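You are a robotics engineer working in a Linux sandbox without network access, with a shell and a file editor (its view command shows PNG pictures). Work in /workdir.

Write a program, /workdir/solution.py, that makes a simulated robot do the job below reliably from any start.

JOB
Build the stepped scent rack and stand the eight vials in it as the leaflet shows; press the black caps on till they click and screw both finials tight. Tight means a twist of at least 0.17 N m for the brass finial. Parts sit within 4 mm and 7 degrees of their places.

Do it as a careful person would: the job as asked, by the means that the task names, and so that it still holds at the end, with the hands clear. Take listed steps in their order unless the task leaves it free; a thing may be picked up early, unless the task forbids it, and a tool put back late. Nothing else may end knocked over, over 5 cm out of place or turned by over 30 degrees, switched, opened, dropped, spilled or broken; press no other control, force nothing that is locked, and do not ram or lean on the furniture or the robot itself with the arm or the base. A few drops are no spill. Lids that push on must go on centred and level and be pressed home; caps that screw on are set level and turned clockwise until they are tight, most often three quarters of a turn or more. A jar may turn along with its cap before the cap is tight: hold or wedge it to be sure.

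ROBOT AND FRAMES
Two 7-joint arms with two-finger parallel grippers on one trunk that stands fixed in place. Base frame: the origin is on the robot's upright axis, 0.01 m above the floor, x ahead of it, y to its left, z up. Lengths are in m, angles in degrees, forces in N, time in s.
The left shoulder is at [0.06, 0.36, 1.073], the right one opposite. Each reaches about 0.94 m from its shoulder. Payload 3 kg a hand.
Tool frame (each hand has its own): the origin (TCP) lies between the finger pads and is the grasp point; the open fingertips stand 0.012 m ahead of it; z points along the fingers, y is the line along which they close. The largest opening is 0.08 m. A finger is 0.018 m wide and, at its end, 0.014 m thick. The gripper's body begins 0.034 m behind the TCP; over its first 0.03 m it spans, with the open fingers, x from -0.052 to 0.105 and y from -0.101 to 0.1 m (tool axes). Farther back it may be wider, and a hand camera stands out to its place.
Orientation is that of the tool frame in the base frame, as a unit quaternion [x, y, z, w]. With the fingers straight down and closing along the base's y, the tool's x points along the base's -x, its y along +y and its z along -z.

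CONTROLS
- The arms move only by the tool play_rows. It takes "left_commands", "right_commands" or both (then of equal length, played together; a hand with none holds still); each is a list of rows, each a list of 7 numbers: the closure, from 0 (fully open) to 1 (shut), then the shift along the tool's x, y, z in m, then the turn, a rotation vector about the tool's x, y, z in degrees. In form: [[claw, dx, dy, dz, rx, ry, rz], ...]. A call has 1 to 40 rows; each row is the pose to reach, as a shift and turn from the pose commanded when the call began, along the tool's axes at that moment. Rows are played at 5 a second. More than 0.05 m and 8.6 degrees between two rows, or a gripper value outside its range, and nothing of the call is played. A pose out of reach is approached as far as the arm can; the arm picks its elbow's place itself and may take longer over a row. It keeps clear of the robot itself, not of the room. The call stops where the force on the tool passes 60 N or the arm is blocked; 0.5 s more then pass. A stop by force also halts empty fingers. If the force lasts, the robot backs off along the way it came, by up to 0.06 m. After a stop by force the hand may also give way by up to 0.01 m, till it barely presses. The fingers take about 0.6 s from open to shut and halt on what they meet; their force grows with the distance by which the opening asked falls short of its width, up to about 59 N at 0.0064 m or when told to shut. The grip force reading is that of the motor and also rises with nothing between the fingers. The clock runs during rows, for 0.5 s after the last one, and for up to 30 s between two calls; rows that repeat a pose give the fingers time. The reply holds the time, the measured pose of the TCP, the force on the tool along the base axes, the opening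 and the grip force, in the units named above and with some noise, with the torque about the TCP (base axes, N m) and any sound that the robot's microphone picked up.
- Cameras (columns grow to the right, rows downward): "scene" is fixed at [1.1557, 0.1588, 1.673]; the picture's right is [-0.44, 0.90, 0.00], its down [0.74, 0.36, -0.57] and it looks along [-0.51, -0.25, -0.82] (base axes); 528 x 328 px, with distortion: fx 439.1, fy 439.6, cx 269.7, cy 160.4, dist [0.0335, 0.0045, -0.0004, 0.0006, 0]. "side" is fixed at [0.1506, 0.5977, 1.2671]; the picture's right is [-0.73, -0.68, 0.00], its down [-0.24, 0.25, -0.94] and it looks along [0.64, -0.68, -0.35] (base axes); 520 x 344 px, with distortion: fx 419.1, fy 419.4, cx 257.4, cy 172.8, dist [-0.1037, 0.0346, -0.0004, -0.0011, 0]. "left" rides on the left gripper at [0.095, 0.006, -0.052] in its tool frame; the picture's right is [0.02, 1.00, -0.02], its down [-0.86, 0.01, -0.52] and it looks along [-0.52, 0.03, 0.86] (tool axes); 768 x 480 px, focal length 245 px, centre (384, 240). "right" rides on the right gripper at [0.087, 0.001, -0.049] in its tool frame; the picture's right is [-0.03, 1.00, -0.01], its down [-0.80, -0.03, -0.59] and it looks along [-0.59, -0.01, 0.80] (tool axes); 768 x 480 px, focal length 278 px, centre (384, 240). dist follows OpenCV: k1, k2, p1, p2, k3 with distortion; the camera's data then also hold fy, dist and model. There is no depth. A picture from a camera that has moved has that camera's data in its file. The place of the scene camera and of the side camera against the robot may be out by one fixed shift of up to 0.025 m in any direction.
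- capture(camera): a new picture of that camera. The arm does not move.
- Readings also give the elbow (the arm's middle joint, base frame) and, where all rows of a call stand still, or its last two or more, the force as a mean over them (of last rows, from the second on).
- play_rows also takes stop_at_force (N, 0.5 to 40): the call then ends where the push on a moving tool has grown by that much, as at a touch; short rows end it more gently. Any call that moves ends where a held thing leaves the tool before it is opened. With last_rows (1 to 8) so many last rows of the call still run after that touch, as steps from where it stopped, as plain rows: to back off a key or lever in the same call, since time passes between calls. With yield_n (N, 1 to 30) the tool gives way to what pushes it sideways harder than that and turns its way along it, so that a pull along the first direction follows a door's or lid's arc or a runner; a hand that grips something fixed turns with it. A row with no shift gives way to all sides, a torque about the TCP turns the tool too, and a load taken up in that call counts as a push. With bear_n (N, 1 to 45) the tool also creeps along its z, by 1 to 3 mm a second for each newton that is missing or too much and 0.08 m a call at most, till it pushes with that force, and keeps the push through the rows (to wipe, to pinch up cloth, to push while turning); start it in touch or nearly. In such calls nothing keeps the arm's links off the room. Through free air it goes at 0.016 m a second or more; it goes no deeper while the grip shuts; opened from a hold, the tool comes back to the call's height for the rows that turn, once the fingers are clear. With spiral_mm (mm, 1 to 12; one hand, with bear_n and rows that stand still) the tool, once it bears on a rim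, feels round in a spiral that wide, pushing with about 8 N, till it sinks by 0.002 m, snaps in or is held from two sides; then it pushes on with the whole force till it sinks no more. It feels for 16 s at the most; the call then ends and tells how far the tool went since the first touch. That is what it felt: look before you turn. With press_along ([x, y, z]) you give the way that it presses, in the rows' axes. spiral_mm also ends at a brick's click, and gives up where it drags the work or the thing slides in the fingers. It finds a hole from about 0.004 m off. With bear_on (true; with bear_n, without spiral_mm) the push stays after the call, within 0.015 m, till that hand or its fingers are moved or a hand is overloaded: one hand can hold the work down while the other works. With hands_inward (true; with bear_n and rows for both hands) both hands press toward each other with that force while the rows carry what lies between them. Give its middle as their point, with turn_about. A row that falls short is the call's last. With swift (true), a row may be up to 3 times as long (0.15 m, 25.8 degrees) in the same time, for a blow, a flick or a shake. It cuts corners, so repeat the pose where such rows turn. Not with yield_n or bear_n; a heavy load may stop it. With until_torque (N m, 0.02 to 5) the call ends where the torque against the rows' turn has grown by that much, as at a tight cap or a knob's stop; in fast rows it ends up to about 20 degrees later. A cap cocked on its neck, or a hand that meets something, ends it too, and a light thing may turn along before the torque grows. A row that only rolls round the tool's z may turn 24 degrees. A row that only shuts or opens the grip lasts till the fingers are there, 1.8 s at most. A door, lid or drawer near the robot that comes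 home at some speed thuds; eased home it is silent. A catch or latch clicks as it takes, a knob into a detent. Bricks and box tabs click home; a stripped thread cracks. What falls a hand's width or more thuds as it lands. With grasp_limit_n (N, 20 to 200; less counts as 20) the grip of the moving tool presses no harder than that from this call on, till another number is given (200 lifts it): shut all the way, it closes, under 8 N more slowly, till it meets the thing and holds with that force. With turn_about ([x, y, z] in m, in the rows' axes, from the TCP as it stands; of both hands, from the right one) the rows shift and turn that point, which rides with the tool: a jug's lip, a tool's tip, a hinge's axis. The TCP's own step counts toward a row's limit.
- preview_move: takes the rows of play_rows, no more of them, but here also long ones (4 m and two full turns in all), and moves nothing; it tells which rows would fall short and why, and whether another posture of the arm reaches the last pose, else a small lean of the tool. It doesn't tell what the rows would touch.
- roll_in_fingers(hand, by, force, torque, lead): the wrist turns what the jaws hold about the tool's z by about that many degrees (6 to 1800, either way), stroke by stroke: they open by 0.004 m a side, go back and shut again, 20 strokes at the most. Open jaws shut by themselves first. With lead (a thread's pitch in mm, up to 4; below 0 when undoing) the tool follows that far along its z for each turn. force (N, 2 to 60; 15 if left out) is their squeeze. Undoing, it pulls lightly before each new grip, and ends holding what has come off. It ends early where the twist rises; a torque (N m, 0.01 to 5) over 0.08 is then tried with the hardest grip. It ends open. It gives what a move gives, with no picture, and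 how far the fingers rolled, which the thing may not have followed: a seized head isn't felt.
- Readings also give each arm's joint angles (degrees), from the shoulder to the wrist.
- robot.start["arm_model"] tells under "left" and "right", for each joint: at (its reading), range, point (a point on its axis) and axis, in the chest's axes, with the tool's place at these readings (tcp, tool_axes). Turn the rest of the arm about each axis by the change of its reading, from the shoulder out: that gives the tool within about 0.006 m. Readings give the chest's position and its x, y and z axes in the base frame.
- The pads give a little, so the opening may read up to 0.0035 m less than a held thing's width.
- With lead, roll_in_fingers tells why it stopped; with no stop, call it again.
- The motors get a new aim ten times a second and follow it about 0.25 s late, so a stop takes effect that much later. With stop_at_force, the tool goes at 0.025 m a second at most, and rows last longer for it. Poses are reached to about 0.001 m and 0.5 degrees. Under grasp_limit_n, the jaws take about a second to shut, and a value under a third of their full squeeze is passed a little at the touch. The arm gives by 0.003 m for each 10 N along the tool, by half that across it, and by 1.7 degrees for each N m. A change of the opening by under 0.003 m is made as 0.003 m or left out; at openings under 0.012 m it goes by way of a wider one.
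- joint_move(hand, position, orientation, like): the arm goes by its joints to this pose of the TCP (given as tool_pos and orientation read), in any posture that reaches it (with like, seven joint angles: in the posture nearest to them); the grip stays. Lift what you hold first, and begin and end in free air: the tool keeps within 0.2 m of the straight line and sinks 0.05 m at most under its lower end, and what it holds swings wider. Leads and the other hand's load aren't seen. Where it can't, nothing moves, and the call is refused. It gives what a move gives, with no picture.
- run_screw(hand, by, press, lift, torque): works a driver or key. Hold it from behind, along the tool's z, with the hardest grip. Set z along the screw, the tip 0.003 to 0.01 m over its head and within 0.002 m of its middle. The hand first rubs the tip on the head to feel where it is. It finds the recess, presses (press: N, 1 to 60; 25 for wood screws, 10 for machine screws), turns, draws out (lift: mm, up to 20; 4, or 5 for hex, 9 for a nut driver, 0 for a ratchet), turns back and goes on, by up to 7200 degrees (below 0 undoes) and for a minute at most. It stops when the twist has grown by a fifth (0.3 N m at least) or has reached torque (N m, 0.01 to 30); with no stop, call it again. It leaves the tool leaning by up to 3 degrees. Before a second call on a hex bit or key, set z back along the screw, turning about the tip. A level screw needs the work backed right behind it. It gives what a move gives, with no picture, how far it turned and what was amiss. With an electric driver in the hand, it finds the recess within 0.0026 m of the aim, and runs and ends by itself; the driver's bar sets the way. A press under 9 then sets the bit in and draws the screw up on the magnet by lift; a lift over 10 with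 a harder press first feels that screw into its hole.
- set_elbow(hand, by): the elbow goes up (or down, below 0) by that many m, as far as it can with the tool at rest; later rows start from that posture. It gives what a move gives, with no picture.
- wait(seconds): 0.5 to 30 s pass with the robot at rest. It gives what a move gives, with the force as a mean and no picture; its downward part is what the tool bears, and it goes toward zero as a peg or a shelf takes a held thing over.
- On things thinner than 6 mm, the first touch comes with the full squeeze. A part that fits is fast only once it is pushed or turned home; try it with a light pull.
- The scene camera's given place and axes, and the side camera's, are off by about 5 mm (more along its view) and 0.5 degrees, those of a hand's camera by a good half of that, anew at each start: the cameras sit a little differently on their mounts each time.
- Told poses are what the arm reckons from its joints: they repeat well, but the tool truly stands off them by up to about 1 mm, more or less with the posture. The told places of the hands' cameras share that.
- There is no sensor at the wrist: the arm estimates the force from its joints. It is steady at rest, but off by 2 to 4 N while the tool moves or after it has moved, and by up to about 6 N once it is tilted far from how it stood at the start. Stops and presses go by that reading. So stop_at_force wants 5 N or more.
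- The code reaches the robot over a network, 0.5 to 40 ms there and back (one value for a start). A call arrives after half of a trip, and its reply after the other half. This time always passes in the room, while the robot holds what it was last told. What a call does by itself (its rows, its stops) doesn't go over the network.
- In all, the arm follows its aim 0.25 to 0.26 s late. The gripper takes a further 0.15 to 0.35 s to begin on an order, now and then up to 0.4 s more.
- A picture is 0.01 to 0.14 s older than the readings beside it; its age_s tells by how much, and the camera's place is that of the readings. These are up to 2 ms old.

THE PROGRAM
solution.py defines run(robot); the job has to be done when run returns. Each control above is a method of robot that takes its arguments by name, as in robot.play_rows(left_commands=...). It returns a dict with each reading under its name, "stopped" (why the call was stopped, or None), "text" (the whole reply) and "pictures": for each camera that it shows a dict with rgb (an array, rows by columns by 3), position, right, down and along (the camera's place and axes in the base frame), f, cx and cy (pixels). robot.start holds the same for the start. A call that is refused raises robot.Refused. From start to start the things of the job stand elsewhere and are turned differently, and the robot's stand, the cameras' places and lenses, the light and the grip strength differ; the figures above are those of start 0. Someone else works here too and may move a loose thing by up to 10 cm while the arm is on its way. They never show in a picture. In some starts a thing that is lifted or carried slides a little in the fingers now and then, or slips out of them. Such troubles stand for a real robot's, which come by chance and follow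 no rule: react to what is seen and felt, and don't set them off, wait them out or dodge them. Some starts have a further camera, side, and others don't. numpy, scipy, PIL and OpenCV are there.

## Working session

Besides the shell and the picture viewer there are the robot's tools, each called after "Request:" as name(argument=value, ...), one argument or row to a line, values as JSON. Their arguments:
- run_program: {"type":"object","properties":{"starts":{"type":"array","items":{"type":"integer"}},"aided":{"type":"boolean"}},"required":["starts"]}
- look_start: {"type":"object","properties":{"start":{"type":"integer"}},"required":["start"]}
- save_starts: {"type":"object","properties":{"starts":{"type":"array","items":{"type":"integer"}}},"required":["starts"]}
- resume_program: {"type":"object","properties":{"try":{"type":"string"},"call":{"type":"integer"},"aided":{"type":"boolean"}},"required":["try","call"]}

Start 0 reads:
time: 0.0
left_tool_pos: [0.5122, 0.3321, 1.1036]
left_orientation: [0.0, 1.0, 0.0, 0.0]
left_wrist_force: [0.0, 0.0, 0.0]
left_moment: [0.0, 0.0, 0.0]
left_opening: 0.0802
left_finger_force: 0.1
left_joint angles: [-0.8, -17.8, 4.0, 132.8, 1.4, 64.9, 2.4]
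left_elbow: [0.0419, 0.354, 1.3989]
right_tool_pos: [0.572, -0.2048, 1.1325]
right_orientation: [0.001, 1.0, -0.001, -0.002]
right_wrist_force: [0.0, 0.0, 0.0]
right_moment: [0.0, 0.0, 0.0]
right_opening: 0.0802
right_finger_force: 0.1
right_joint angles: [11.7, -4.3, 5.1, 114.4, 0.4, 70.1, 16.6]
right_elbow: [0.1159, -0.3411, 1.3938]
chest position: [0.0001, -0.0001, 1.073]
chest axes: [[1.0, 0.0, 0.0], [0.0, 1.0, 0.0], [0.0, 0.0, 1.0]]
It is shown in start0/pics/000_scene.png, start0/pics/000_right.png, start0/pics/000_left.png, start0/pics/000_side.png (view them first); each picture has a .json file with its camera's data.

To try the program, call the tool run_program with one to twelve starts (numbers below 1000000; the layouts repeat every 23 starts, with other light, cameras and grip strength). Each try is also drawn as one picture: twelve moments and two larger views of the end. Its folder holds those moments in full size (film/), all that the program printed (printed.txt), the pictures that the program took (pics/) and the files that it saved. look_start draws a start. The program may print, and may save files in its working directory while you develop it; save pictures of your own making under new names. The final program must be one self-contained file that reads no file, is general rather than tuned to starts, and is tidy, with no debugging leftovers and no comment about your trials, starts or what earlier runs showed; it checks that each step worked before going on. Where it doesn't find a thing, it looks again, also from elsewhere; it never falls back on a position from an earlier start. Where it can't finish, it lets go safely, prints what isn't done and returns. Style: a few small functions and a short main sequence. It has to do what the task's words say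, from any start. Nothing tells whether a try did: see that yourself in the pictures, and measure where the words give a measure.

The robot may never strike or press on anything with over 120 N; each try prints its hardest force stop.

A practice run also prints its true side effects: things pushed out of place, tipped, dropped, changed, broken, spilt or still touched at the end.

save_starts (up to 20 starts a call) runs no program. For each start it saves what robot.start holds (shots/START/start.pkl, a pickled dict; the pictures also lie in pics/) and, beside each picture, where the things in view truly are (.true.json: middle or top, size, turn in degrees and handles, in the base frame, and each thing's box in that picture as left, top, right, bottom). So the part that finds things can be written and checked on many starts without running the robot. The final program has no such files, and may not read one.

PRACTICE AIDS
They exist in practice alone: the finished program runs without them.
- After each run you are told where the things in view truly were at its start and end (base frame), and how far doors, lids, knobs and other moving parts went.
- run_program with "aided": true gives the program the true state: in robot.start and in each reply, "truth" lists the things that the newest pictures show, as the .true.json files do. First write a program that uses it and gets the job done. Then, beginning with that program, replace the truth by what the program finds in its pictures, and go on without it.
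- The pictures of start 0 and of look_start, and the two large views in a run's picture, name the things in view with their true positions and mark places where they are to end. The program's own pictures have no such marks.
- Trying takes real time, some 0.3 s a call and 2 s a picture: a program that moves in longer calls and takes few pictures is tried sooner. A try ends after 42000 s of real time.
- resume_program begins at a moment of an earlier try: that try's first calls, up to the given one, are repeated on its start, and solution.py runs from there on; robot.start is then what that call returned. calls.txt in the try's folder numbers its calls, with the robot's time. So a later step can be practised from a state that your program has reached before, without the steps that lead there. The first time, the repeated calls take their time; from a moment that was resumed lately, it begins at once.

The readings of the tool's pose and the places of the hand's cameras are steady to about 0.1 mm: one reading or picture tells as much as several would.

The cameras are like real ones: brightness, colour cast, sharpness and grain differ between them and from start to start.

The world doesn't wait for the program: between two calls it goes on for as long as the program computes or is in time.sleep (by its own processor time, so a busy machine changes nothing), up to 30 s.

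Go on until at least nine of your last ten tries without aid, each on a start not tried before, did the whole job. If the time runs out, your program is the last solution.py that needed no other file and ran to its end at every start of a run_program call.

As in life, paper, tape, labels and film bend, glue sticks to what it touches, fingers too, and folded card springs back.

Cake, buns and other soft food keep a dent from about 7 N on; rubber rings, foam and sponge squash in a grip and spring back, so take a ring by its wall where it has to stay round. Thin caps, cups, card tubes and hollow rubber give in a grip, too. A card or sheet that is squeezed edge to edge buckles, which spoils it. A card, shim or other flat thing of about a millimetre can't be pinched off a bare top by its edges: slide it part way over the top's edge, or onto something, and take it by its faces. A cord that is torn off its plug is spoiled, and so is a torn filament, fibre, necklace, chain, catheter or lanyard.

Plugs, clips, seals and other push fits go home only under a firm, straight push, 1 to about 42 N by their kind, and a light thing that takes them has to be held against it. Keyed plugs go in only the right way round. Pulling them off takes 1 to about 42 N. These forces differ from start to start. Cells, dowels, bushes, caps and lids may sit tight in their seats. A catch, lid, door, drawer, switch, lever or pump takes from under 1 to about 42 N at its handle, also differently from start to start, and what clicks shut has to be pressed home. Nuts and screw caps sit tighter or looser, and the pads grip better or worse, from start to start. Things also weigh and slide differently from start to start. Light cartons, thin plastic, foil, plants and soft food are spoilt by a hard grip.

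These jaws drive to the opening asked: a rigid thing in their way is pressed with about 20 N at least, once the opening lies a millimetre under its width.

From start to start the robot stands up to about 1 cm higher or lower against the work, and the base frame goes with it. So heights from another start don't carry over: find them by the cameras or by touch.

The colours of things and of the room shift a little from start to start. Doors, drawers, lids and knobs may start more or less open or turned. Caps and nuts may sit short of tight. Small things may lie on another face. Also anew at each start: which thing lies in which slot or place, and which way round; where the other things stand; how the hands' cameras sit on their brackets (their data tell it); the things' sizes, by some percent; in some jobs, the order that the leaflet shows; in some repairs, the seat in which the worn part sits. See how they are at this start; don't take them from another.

```bash
cd /workdir; ls -laR . | head -50; cat start0/pics/*.json; nproc; free -g; python3 -c "import cv2, scipy, numpy; print(cv2.__version__, scipy.__version__, numpy.__version__)"; pip list 2>/dev/null
```

```text
.:
total 16
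drwxr-xr-x  4 agent agent 4096 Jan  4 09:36 .
drwxr-xr-x 22 root  root  4096 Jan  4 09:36 ..
drwxr-xr-x  2 agent agent 4096 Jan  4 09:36 pics
drwxr-xr-x  3 agent agent 4096 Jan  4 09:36 start0

./pics:
total 8
drwxr-xr-x 2 agent agent 4096 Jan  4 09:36 .
drwxr-xr-x 4 agent agent 4096 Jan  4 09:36 ..

./start0:
total 12
drwxr-xr-x 3 agent agent 4096 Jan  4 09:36 .
drwxr-xr-x 4 agent agent 4096 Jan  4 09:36 ..
drwxr-xr-x 2 agent agent 4096 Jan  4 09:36 pics

./start0/pics:
total 1780
drwxr-xr-x 2 agent agent   4096 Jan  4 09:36 .
drwxr-xr-x 3 agent agent   4096 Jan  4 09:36 ..
-rw-r--r-- 1 agent agent    197 Jan  1  1970 000_left.json
-rw-r--r-- 1 agent agent 555030 Jan  1  1970 000_left.png
-rw-r--r-- 1 agent agent    200 Jan  1  1970 000_right.json
-rw-r--r-- 1 agent agent 631489 Jan  1  1970 000_right.png
-rw-r--r-- 1 agent agent    275 Jan  1  1970 000_scene.json
-rw-r--r-- 1 agent agent 284528 Jan  1  1970 000_scene.png
-rw-r--r-- 1 agent agent    278 Jan  1  1970 000_side.json
-rw-r--r-- 1 agent agent 316636 Jan  1  1970 000_side.png
{"position": [0.4181, 0.338, 1.1558], "right": [-0.0239, 0.9995, 0.0207], "down": [0.8555, 0.0096, 0.5178], "along": [0.5173, 0.0301, -0.8553], "f": 245.1, "cx": 384.0, "cy": 240.0, "age_s": 0.032}{"position": [0.4858, -0.2035, 1.1818], "right": [0.0302, 0.9995, 0.0047], "down": [0.8063, -0.0271, 0.5909], "along": [0.5907, -0.0141, -0.8068], "f": 277.5, "cx": 384.0, "cy": 240.0, "age_s": 0.044}{"position": [1.1557, 0.1588, 1.673], "right": [-0.4409, 0.8976, 0.0], "down": [0.7363, 0.3617, -0.5719], "along": [-0.5133, -0.2521, -0.8203], "f": 439.1, "cx": 269.7, "cy": 160.4, "fy": 439.6, "dist": [0.0335, 0.0045, -0.0004, 0.0006, 0], "model": "radial", "age_s": 0.039}{"position": [0.1506, 0.5977, 1.2671], "right": [-0.7293, -0.6842, 0.0], "down":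 [-0.2382, 0.254, -0.9374], "along": [0.6414, -0.6837, -0.3482], "f": 419.1, "cx": 257.4, "cy": 172.8, "fy": 419.4, "dist": [-0.1037, 0.0346, -0.0004, -0.0011, 0], "model": "radial", "age_s": 0.018}2
               total        used        free      shared  buff/cache   available
Mem:               3           0           3           0           0           3
Swap:              0           0           0
4.12.0 1.16.1 2.3.5
```

View /workdir/start0/pics/000_scene.png

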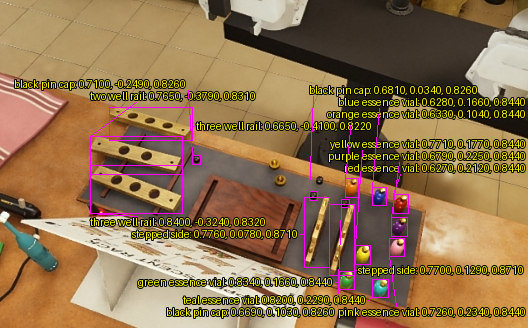

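View /workdir/start0/pics/000_right.png

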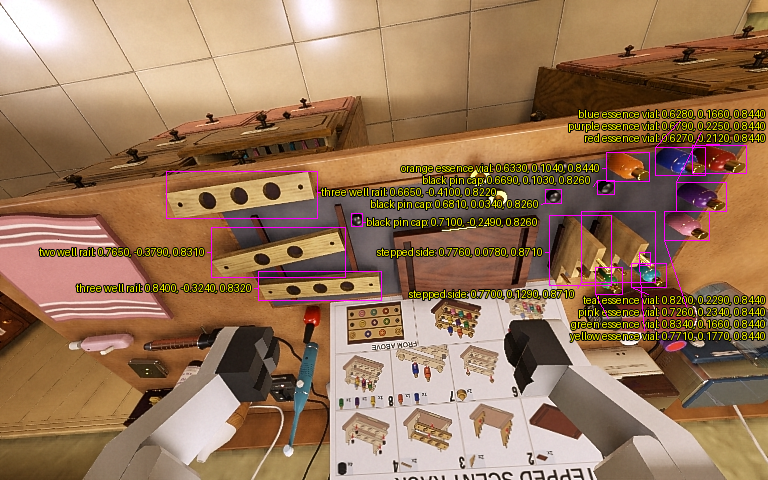

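View /workdir/start0/pics/000_left.png

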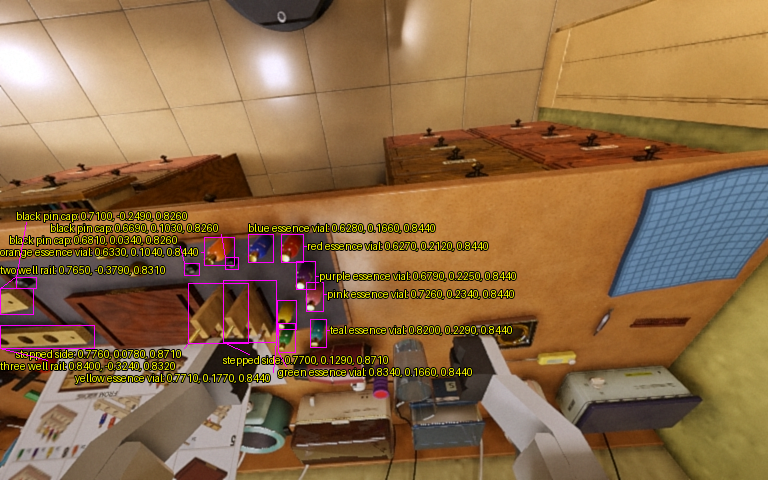

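View /workdir/start0/pics/000_side.png

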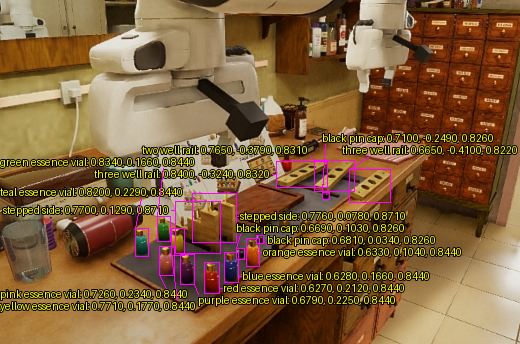

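Request:
save_starts(
  starts=[0,1,2,3,4,5,6,7,8,9,10,11,12,13,14,15,16,17,18,19],
)

```text
shots/0: start.pkl, pics/000_scene.true.json, pics/000_right.true.json, pics/000_left.true.json, pics/000_side.true.json
shots/1: start.pkl, pics/000_scene.true.json, pics/000_right.true.json, pics/000_left.true.json, pics/000_side.true.json
shots/2: start.pkl, pics/000_scene.true.json, pics/000_right.true.json, pics/000_left.true.json, pics/000_side.true.json
shots/3: start.pkl, pics/000_scene.true.json, pics/000_right.true.json, pics/000_left.true.json, pics/000_side.true.json
shots/4: start.pkl, pics/000_scene.true.json, pics/000_right.true.json, pics/000_left.true.json, pics/000_side.true.json
shots/5: start.pkl, pics/000_scene.true.json, pics/000_right.true.json, pics/000_left.true.json, pics/000_side.true.json
shots/6: start.pkl, pics/000_scene.true.json, pics/000_right.true.json, pics/000_left.true.json, pics/000_side.true.json
shots/7: start.pkl, pics/000_scene.true.json, pics/000_right.true.json, pics/000_left.true.json, pics/000_side.true.json
shots/8: start.pkl, pics/000_scene.true.json, pics/000_right.true.json, pics/000_left.true.json, pics/000_side.true.json
shots/9: start.pkl, pics/000_scene.true.json, pics/000_right.true.json, pics/000_left.true.json, pics/000_side.true.json
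shots/10: start.pkl, pics/000_scene.true.json, pics/000_right.true.json, pics/000_left.true.json, pics/000_side.true.json
shots/11: start.pkl, pics/000_scene.true.json, pics/000_right.true.json, pics/000_left.true.json, pics/000_side.true.json
shots/12: start.pkl, pics/000_scene.true.json, pics/000_right.true.json, pics/000_left.true.json, pics/000_side.true.json
start 13: the simulator could not run this start; take another
shots/14: start.pkl, pics/000_scene.true.json, pics/000_right.true.json, pics/000_left.true.json, pics/000_side.true.json
shots/15: start.pkl, pics/000_scene.true.json, pics/000_right.true.json, pics/000_left.true.json, pics/000_side.true.json
shots/16: start.pkl, pics/000_scene.true.json, pics/000_right.true.json, pics/000_left.true.json, pics/000_side.true.json
shots/17: start.pkl, pics/000_scene.true.json, pics/000_right.true.json, pics/000_left.true.json, pics/000_side.true.json
shots/18: start.pkl, pics/000_scene.true.json, pics/000_right.true.json, pics/000_left.true.json, pics/000_side.true.json
shots/19: start.pkl, pics/000_scene.true.json, pics/000_right.true.json, pics/000_left.true.json, pics/000_side.true.json
```

```bash
cd /workdir; ls -la shots/0 shots/0/pics; python3 -c "
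import json,pickle
for c in ['scene','right']:
    d=json.load(open(f'shots/0/pics/000_{c}.true.json'))
    print(type(d))
    if isinstance(d,dict):
        for k,v in d.items():
            if isinstance(v,list):
                for x in v: print(k,x)
            else: print(k,v)
    else:
        for x in d: print(x)
s=pickle.load(open('shots/0/start.pkl','rb'))
for k,v in s.items():
    if k!='pictures': print(k,v)
print({k:(v if k!='rgb' else v.shape) for k,v in s['pictures']['scene'].items()})
"
```

```text
shots/0:
total 3212
drwxr-xr-x  3 agent agent    4096 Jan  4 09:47 .
drwxr-xr-x 21 agent agent    4096 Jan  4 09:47 ..
drwxr-xr-x  2 agent agent    4096 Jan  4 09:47 pics
-rw-r--r--  1 agent agent 3273292 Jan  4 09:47 start.pkl

shots/0/pics:
total 1764
drwxr-xr-x 2 agent agent   4096 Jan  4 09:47 .
drwxr-xr-x 3 agent agent   4096 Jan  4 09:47 ..
-rw-r--r-- 1 agent agent    197 Jan  1  1970 000_left.json
-rw-r--r-- 1 agent agent 555517 Jan  1  1970 000_left.png
-rw-r--r-- 1 agent agent   2816 Jan  1  1970 000_left.true.json
-rw-r--r-- 1 agent agent    200 Jan  1  1970 000_right.json
-rw-r--r-- 1 agent agent 625816 Jan  1  1970 000_right.png
-rw-r--r-- 1 agent agent   2853 Jan  1  1970 000_right.true.json
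-rw-r--r-- 1 agent agent    275 Jan  1  1970 000_scene.json
-rw-r--r-- 1 agent agent 268902 Jan  1  1970 000_scene.png
-rw-r--r-- 1 agent agent   2851 Jan  1  1970 000_scene.true.json
-rw-r--r-- 1 agent agent    278 Jan  1  1970 000_side.json
-rw-r--r-- 1 agent agent 309992 Jan  1  1970 000_side.png
-rw-r--r-- 1 agent agent   2853 Jan  1  1970 000_side.true.json
<class 'dict'>
time_s 0.0
things {'name': 'stepped side', 'centre': [0.776, 0.078, 0.871], 'size': [0.01, 0.119, 0.106], 'yaw': 96.0, 'tilt': 0, 'foot_top_z': [0.818, 0.924], 'box': [304, 197, 329, 267]}
things {'name': 'stepped side', 'centre': [0.77, 0.129, 0.871], 'size': [0.01, 0.119, 0.106], 'yaw': 96.0, 'tilt': 0, 'foot_top_z': [0.818, 0.924], 'box': [329, 204, 354, 275]}
things {'name': 'three well rail', 'centre': [0.84, -0.324, 0.832], 'size': [0.208, 0.037, 0.014], 'yaw': 94.0, 'tilt': 0, 'foot_top_z': [0.825, 0.839], 'box': [90, 165, 182, 213]}
things {'name': 'red essence vial', 'centre': [0.627, 0.212, 0.844], 'size': [0.024, 0.024, 0.051], 'yaw': -22.0, 'tilt': 0, 'foot_top_z': [0.818, 0.87], 'box': [393, 194, 408, 213]}
things {'name': 'teal essence vial', 'centre': [0.82, 0.229, 0.844], 'size': [0.024, 0.024, 0.051], 'yaw': 35.0, 'tilt': 0, 'foot_top_z': [0.818, 0.87], 'box': [372, 279, 388, 297]}
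things {'name': 'pink essence vial', 'centre': [0.726, 0.234, 0.844], 'size': [0.024, 0.024, 0.051], 'yaw': 70.0, 'tilt': 0, 'foot_top_z': [0.818, 0.87], 'box': [389, 238, 404, 256]}
things {'name': 'three well rail', 'centre': [0.665, -0.41, 0.822], 'size': [0.208, 0.037, 0.014], 'yaw': -83.0, 'tilt': 16, 'foot_top_z': [0.81, 0.834], 'box': [109, 107, 192, 140]}
things {'name': 'green essence vial', 'centre': [0.834, 0.166, 0.844], 'size': [0.024, 0.024, 0.051], 'yaw': -101.0, 'tilt': 0, 'foot_top_z': [0.818, 0.87], 'box': [339, 271, 354, 289]}
things {'name': 'purple essence vial', 'centre': [0.679, 0.225, 0.844], 'size': [0.024, 0.024, 0.051], 'yaw': -112.0, 'tilt': 0, 'foot_top_z': [0.818, 0.87], 'box': [391, 217, 407, 236]}
things {'name': 'yellow essence vial', 'centre': [0.771, 0.177, 0.844], 'size': [0.024, 0.024, 0.051], 'yaw': 162.0, 'tilt': 0, 'foot_top_z': [0.818, 0.87], 'box': [355, 245, 370, 264]}
things {'name': 'two well rail', 'centre': [0.765, -0.379, 0.831], 'size': [0.208, 0.037, 0.014], 'yaw': 101.0, 'tilt': 3, 'foot_top_z': [0.818, 0.844], 'box': [90, 136, 182, 174]}
things {'name': 'orange essence vial', 'centre': [0.633, 0.104, 0.844], 'size': [0.024, 0.024, 0.051], 'yaw': 163.0, 'tilt': 0, 'foot_top_z': [0.818, 0.87], 'box': [345, 178, 358, 197]}
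things {'name': 'blue essence vial', 'centre': [0.628, 0.166, 0.844], 'size': [0.024, 0.024, 0.051], 'yaw': -63.0, 'tilt': 0, 'foot_top_z': [0.818, 0.87], 'box': [372, 187, 386, 205]}
things {'name': 'black pin cap', 'centre': [0.681, 0.034, 0.826], 'size': [0.016, 0.016, 0.015], 'yaw': -66.0, 'tilt': 0, 'foot_top_z': [0.818, 0.833], 'box': [309, 191, 317, 200]}
things {'name': 'black pin cap', 'centre': [0.669, 0.103, 0.826], 'size': [0.016, 0.016, 0.015], 'yaw': 158.0, 'tilt': 0, 'foot_top_z': [0.818, 0.833], 'box': [341, 199, 349, 207]}
things {'name': 'black pin cap', 'centre': [0.71, -0.249, 0.826], 'size': [0.016, 0.016, 0.015], 'yaw': 172.0, 'tilt': 0, 'foot_top_z': [0.818, 0.833], 'box': [192, 155, 200, 164]}
<class 'dict'>
time_s 0.0
things {'name': 'stepped side', 'centre': [0.776, 0.078, 0.871], 'size': [0.01, 0.119, 0.106], 'yaw': 96.0, 'tilt': 0, 'foot_top_z': [0.818, 0.924], 'box': [549, 215, 611, 285]}
things {'name': 'stepped side', 'centre': [0.77, 0.129, 0.871], 'size': [0.01, 0.119, 0.106], 'yaw': 96.0, 'tilt': 0, 'foot_top_z': [0.818, 0.924], 'box': [581, 211, 655, 282]}
things {'name': 'three well rail', 'centre': [0.84, -0.324, 0.832], 'size': [0.208, 0.037, 0.014], 'yaw': 94.0, 'tilt': 0, 'foot_top_z': [0.825, 0.839], 'box': [258, 271, 381, 300]}
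things {'name': 'red essence vial', 'centre': [0.627, 0.212, 0.844], 'size': [0.024, 0.024, 0.051], 'yaw': -22.0, 'tilt': 0, 'foot_top_z': [0.818, 0.87], 'box': [692, 145, 746, 173]}
things {'name': 'teal essence vial', 'centre': [0.82, 0.229, 0.844], 'size': [0.024, 0.024, 0.051], 'yaw': 35.0, 'tilt': 0, 'foot_top_z': [0.818, 0.87], 'box': [631, 263, 666, 287]}
things {'name': 'pink essence vial', 'centre': [0.726, 0.234, 0.844], 'size': [0.024, 0.024, 0.051], 'yaw': 70.0, 'tilt': 0, 'foot_top_z': [0.818, 0.87], 'box': [664, 211, 709, 240]}
things {'name': 'three well rail', 'centre': [0.665, -0.41, 0.822], 'size': [0.208, 0.037, 0.014], 'yaw': -83.0, 'tilt': 16, 'foot_top_z': [0.81, 0.834], 'box': [166, 171, 317, 218]}
things {'name': 'green essence vial', 'centre': [0.834, 0.166, 0.844], 'size': [0.024, 0.024, 0.051], 'yaw': -101.0, 'tilt': 0, 'foot_top_z': [0.818, 0.87], 'box': [595, 267, 622, 294]}
things {'name': 'purple essence vial', 'centre': [0.679, 0.225, 0.844], 'size': [0.024, 0.024, 0.051], 'yaw': -112.0, 'tilt': 0, 'foot_top_z': [0.818, 0.87], 'box': [676, 182, 726, 211]}
things {'name': 'yellow essence vial', 'centre': [0.771, 0.177, 0.844], 'size': [0.024, 0.024, 0.051], 'yaw': 162.0, 'tilt': 0, 'foot_top_z': [0.818, 0.87], 'box': [639, 252, 650, 265]}
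things {'name': 'two well rail', 'centre': [0.765, -0.379, 0.831], 'size': [0.208, 0.037, 0.014], 'yaw': 101.0, 'tilt': 3, 'foot_top_z': [0.818, 0.844], 'box': [211, 227, 345, 277]}
things {'name': 'orange essence vial', 'centre': [0.633, 0.104, 0.844], 'size': [0.024, 0.024, 0.051], 'yaw': 163.0, 'tilt': 0, 'foot_top_z': [0.818, 0.87], 'box': [606, 152, 649, 181]}
things {'name': 'blue essence vial', 'centre': [0.628, 0.166, 0.844], 'size': [0.024, 0.024, 0.051], 'yaw': -63.0, 'tilt': 0, 'foot_top_z': [0.818, 0.87], 'box': [655, 147, 705, 175]}
things {'name': 'black pin cap', 'centre': [0.681, 0.034, 0.826], 'size': [0.016, 0.016, 0.015], 'yaw': -66.0, 'tilt': 0, 'foot_top_z': [0.818, 0.833], 'box': [545, 189, 561, 203]}
things {'name': 'black pin cap', 'centre': [0.669, 0.103, 0.826], 'size': [0.016, 0.016, 0.015], 'yaw': 158.0, 'tilt': 0, 'foot_top_z': [0.818, 0.833], 'box': [597, 180, 614, 194]}
things {'name': 'black pin cap', 'centre': [0.71, -0.249, 0.826], 'size': [0.016, 0.016, 0.015], 'yaw': 172.0, 'tilt': 0, 'foot_top_z': [0.818, 0.833], 'box': [351, 213, 362, 226]}
stopped None
text time: 0.0
left_tool_pos: [0.5122, 0.3321, 1.1036]
left_orientation: [0.0, 1.0, 0.0, 0.0]
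left_wrist_force: [0.0, 0.0, 0.0]
left_moment: [0.0, 0.0, 0.0]
left_opening: 0.0802
left_finger_force: 0.1
left_joint angles: [-0.8, -17.8, 4.0, 132.8, 1.4, 64.9, 2.4]
left_elbow: [0.0419, 0.354, 1.3989]
right_tool_pos: [0.572, -0.2048, 1.1325]
right_orientation: [0.001, 1.0, -0.001, -0.002]
right_wrist_force: [0.0, 0.0, 0.0]
right_moment: [0.0, 0.0, 0.0]
right_opening: 0.0802
right_finger_force: 0.1
right_joint angles: [11.7, -4.3, 5.1, 114.4, 0.4, 70.1, 16.6]
right_elbow: [0.1159, -0.3411, 1.3938]
chest position: [0.0001, -0.0001, 1.073]
chest axes: [[1.0, 0.0, 0.0], [0.0, 1.0, 0.0], [0.0, 0.0, 1.0]]
time 0.0
left_tool_pos [0.5122, 0.3321, 1.1036]
left_orientation [0.0, 1.0, 0.0, 0.0]
left_wrist_force [0.0, 0.0, 0.0]
left_moment [0.0, 0.0, 0.0]
left_opening 0.0802
left_finger_force 0.1
left_joint angles [-0.8, -17.8, 4.0, 132.8, 1.4, 64.9, 2.4]
left_elbow [0.0419, 0.354, 1.3989]
right_tool_pos [0.572, -0.2048, 1.1325]
right_orientation [0.001, 1.0, -0.001, -0.002]
right_wrist_force [0.0, 0.0, 0.0]
right_moment [0.0, 0.0, 0.0]
right_opening 0.0802
right_finger_force 0.1
right_joint angles [11.7, -4.3, 5.1, 114.4, 0.4, 70.1, 16.6]
right_elbow [0.1159, -0.3411, 1.3938]
chest position [0.0001, -0.0001, 1.073]
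chest axes [[1.0, 0.0, 0.0], [0.0, 1.0, 0.0], [0.0, 0.0, 1.0]]
arm_model {'left': {'at': [-0.83, -17.77, 4.01, 132.85, 1.36, 64.9, 2.41], 'range': [[-164.0, 164.0], [-99.0, 99.0], [-164.0, 164.0], [6.0, 174.0], [-164.0, 164.0], [-33.0, 179.0], [-209.0, 119.0]], 'point': [[0.06, 0.36, 0.0], [0.06, 0.36, 0.0], [-0.0364, 0.3586, 0.3009], [0.042, 0.354, 0.326], [0.4243, 0.3359, 0.2377], [0.4243, 0.3359, 0.2377], [0.5122, 0.3322, 0.1307]], 'axis': [[0.0, 0.0, -1.0], [-0.0145, 0.9999, 0.0], [0.3051, 0.0044, -0.9523], [0.0521, 0.9984, 0.0214], [-0.9047, 0.0382, 0.4244], [0.0421, 0.9991, -0.0001], [0.0002, 0.0001, 1.0]], 'slides': [False, False, False, False, False, False, False], 'tcp': [0.5122, 0.3322, 0.0307], 'tool_axes': [[-1.0, 0.0001, 0.0002], [0.0001, 1.0, -0.0001], [-0.0002, -0.0001, -1.0]]}, 'right': {'at': [11.67, -4.29, 5.06, 114.39, 0.39, 70.07, 16.64], 'range': [[-164.0, 164.0], [-99.0, 99.0], [-164.0, 164.0], [6.0, 174.0], [-164.0, 164.0], [-33.0, 179.0], [-209.0, 119.0]], 'point': [[0.06, -0.36, 0.0], [0.06, -0.36, 0.0], [0.0368, -0.3648, 0.3151], [0.1156, -0.3411, 0.3213], [0.4882, -0.2296, 0.2667], [0.4882, -0.2296, 0.2667], [0.5723, -0.2046, 0.1594]], 'axis': [[0.0, 0.0, 1.0], [-0.2022, 0.9793, 0.0], [-0.0733, -0.0151, 0.9972], [-0.2876, 0.9577, -0.0066], [0.9, 0.2679, -0.3438], [-0.2854, 0.9584, -0.0002], [-0.003, -0.0011, -1.0]], 'slides': [False, False, False, False, False, False, False], 'tcp': [0.572, -0.2047, 0.0594], 'tool_axes': [[-1.0, 0.001, 0.003], [0.001, 1.0, -0.0011], [-0.003, -0.0011, -1.0]]}}
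{'position': array([1.1557, 0.1588, 1.673 ]), 'right': array([-0.4409,  0.8976,  0.    ]), 'down': array([ 0.7363,  0.3617, -0.5719]), 'along': array([-0.5133, -0.2521, -0.8203]), 'f': 439.1, 'cx': 269.7, 'cy': 160.4, 'fy': 439.6, 'dist': array([ 0.0335,  0.0045, -0.0004,  0.0006,  0.    ]), 'model': 'radial', 'age_s': 0.039, 'rgb': (328, 528, 3)}
```

```bash
cd /workdir; mkdir -p tmp; cat > /workdir/tmp/mont.py <<'E'
import cv2, numpy as np, sys
def mont(ims, cols, out, size=None):
    if size: ims=[cv2.resize(i,size,interpolation=cv2.INTER_CUBIC) for i in ims]
    h=max(i.shape[0] for i in ims); w=max(i.shape[1] for i in ims)
    rows=(len(ims)+cols-1)//cols
    M=np.zeros((rows*h,cols*w,3),np.uint8)
    for k,i in enumerate(ims):
        M[k//cols*h:k//cols*h+i.shape[0],k%cols*w:k%cols*w+i.shape[1]]=i
    cv2.imwrite(out,M)
E
cd tmp; python3 -c "
from mont import *
import os
ss=[s for s in range(20) if s!=13]
ims=[]
for s in ss:
    i=cv2.imread(f'../shots/{s}/pics/000_scene.png'); print(s,i.shape, cv2.imread(f'../shots/{s}/pics/000_right.png').shape)
    cv2.putText(i,str(s),(5,20),0,0.7,(0,255,255),2); ims.append(i)
mont(ims[:9],3,'m1.png');mont(ims[9:],3,'m2.png')
i=cv2.imread('../shots/0/pics/000_right.png')
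cv2.imwrite('r0.png',cv2.resize(i[::-1,::-1],None,fx=2.4,fy=2.4,interpolation=cv2.INTER_CUBIC))
"
```

```text
0 (328, 528, 3) (480, 768, 3)
1 (328, 528, 3) (480, 768, 3)
2 (328, 528, 3) (480, 768, 3)
3 (328, 528, 3) (480, 768, 3)
4 (328, 528, 3) (480, 768, 3)
5 (328, 528, 3) (480, 768, 3)
6 (328, 528, 3) (480, 768, 3)
7 (328, 528, 3) (480, 768, 3)
8 (328, 528, 3) (480, 768, 3)
9 (328, 528, 3) (480, 768, 3)
10 (328, 528, 3) (480, 768, 3)
11 (328, 528, 3) (480, 768, 3)
12 (328, 528, 3) (480, 768, 3)
14 (328, 528, 3) (480, 768, 3)
15 (328, 528, 3) (480, 768, 3)
16 (328, 528, 3) (480, 768, 3)
17 (328, 528, 3) (480, 768, 3)
18 (328, 528, 3) (480, 768, 3)
19 (328, 528, 3) (480, 768, 3)
```

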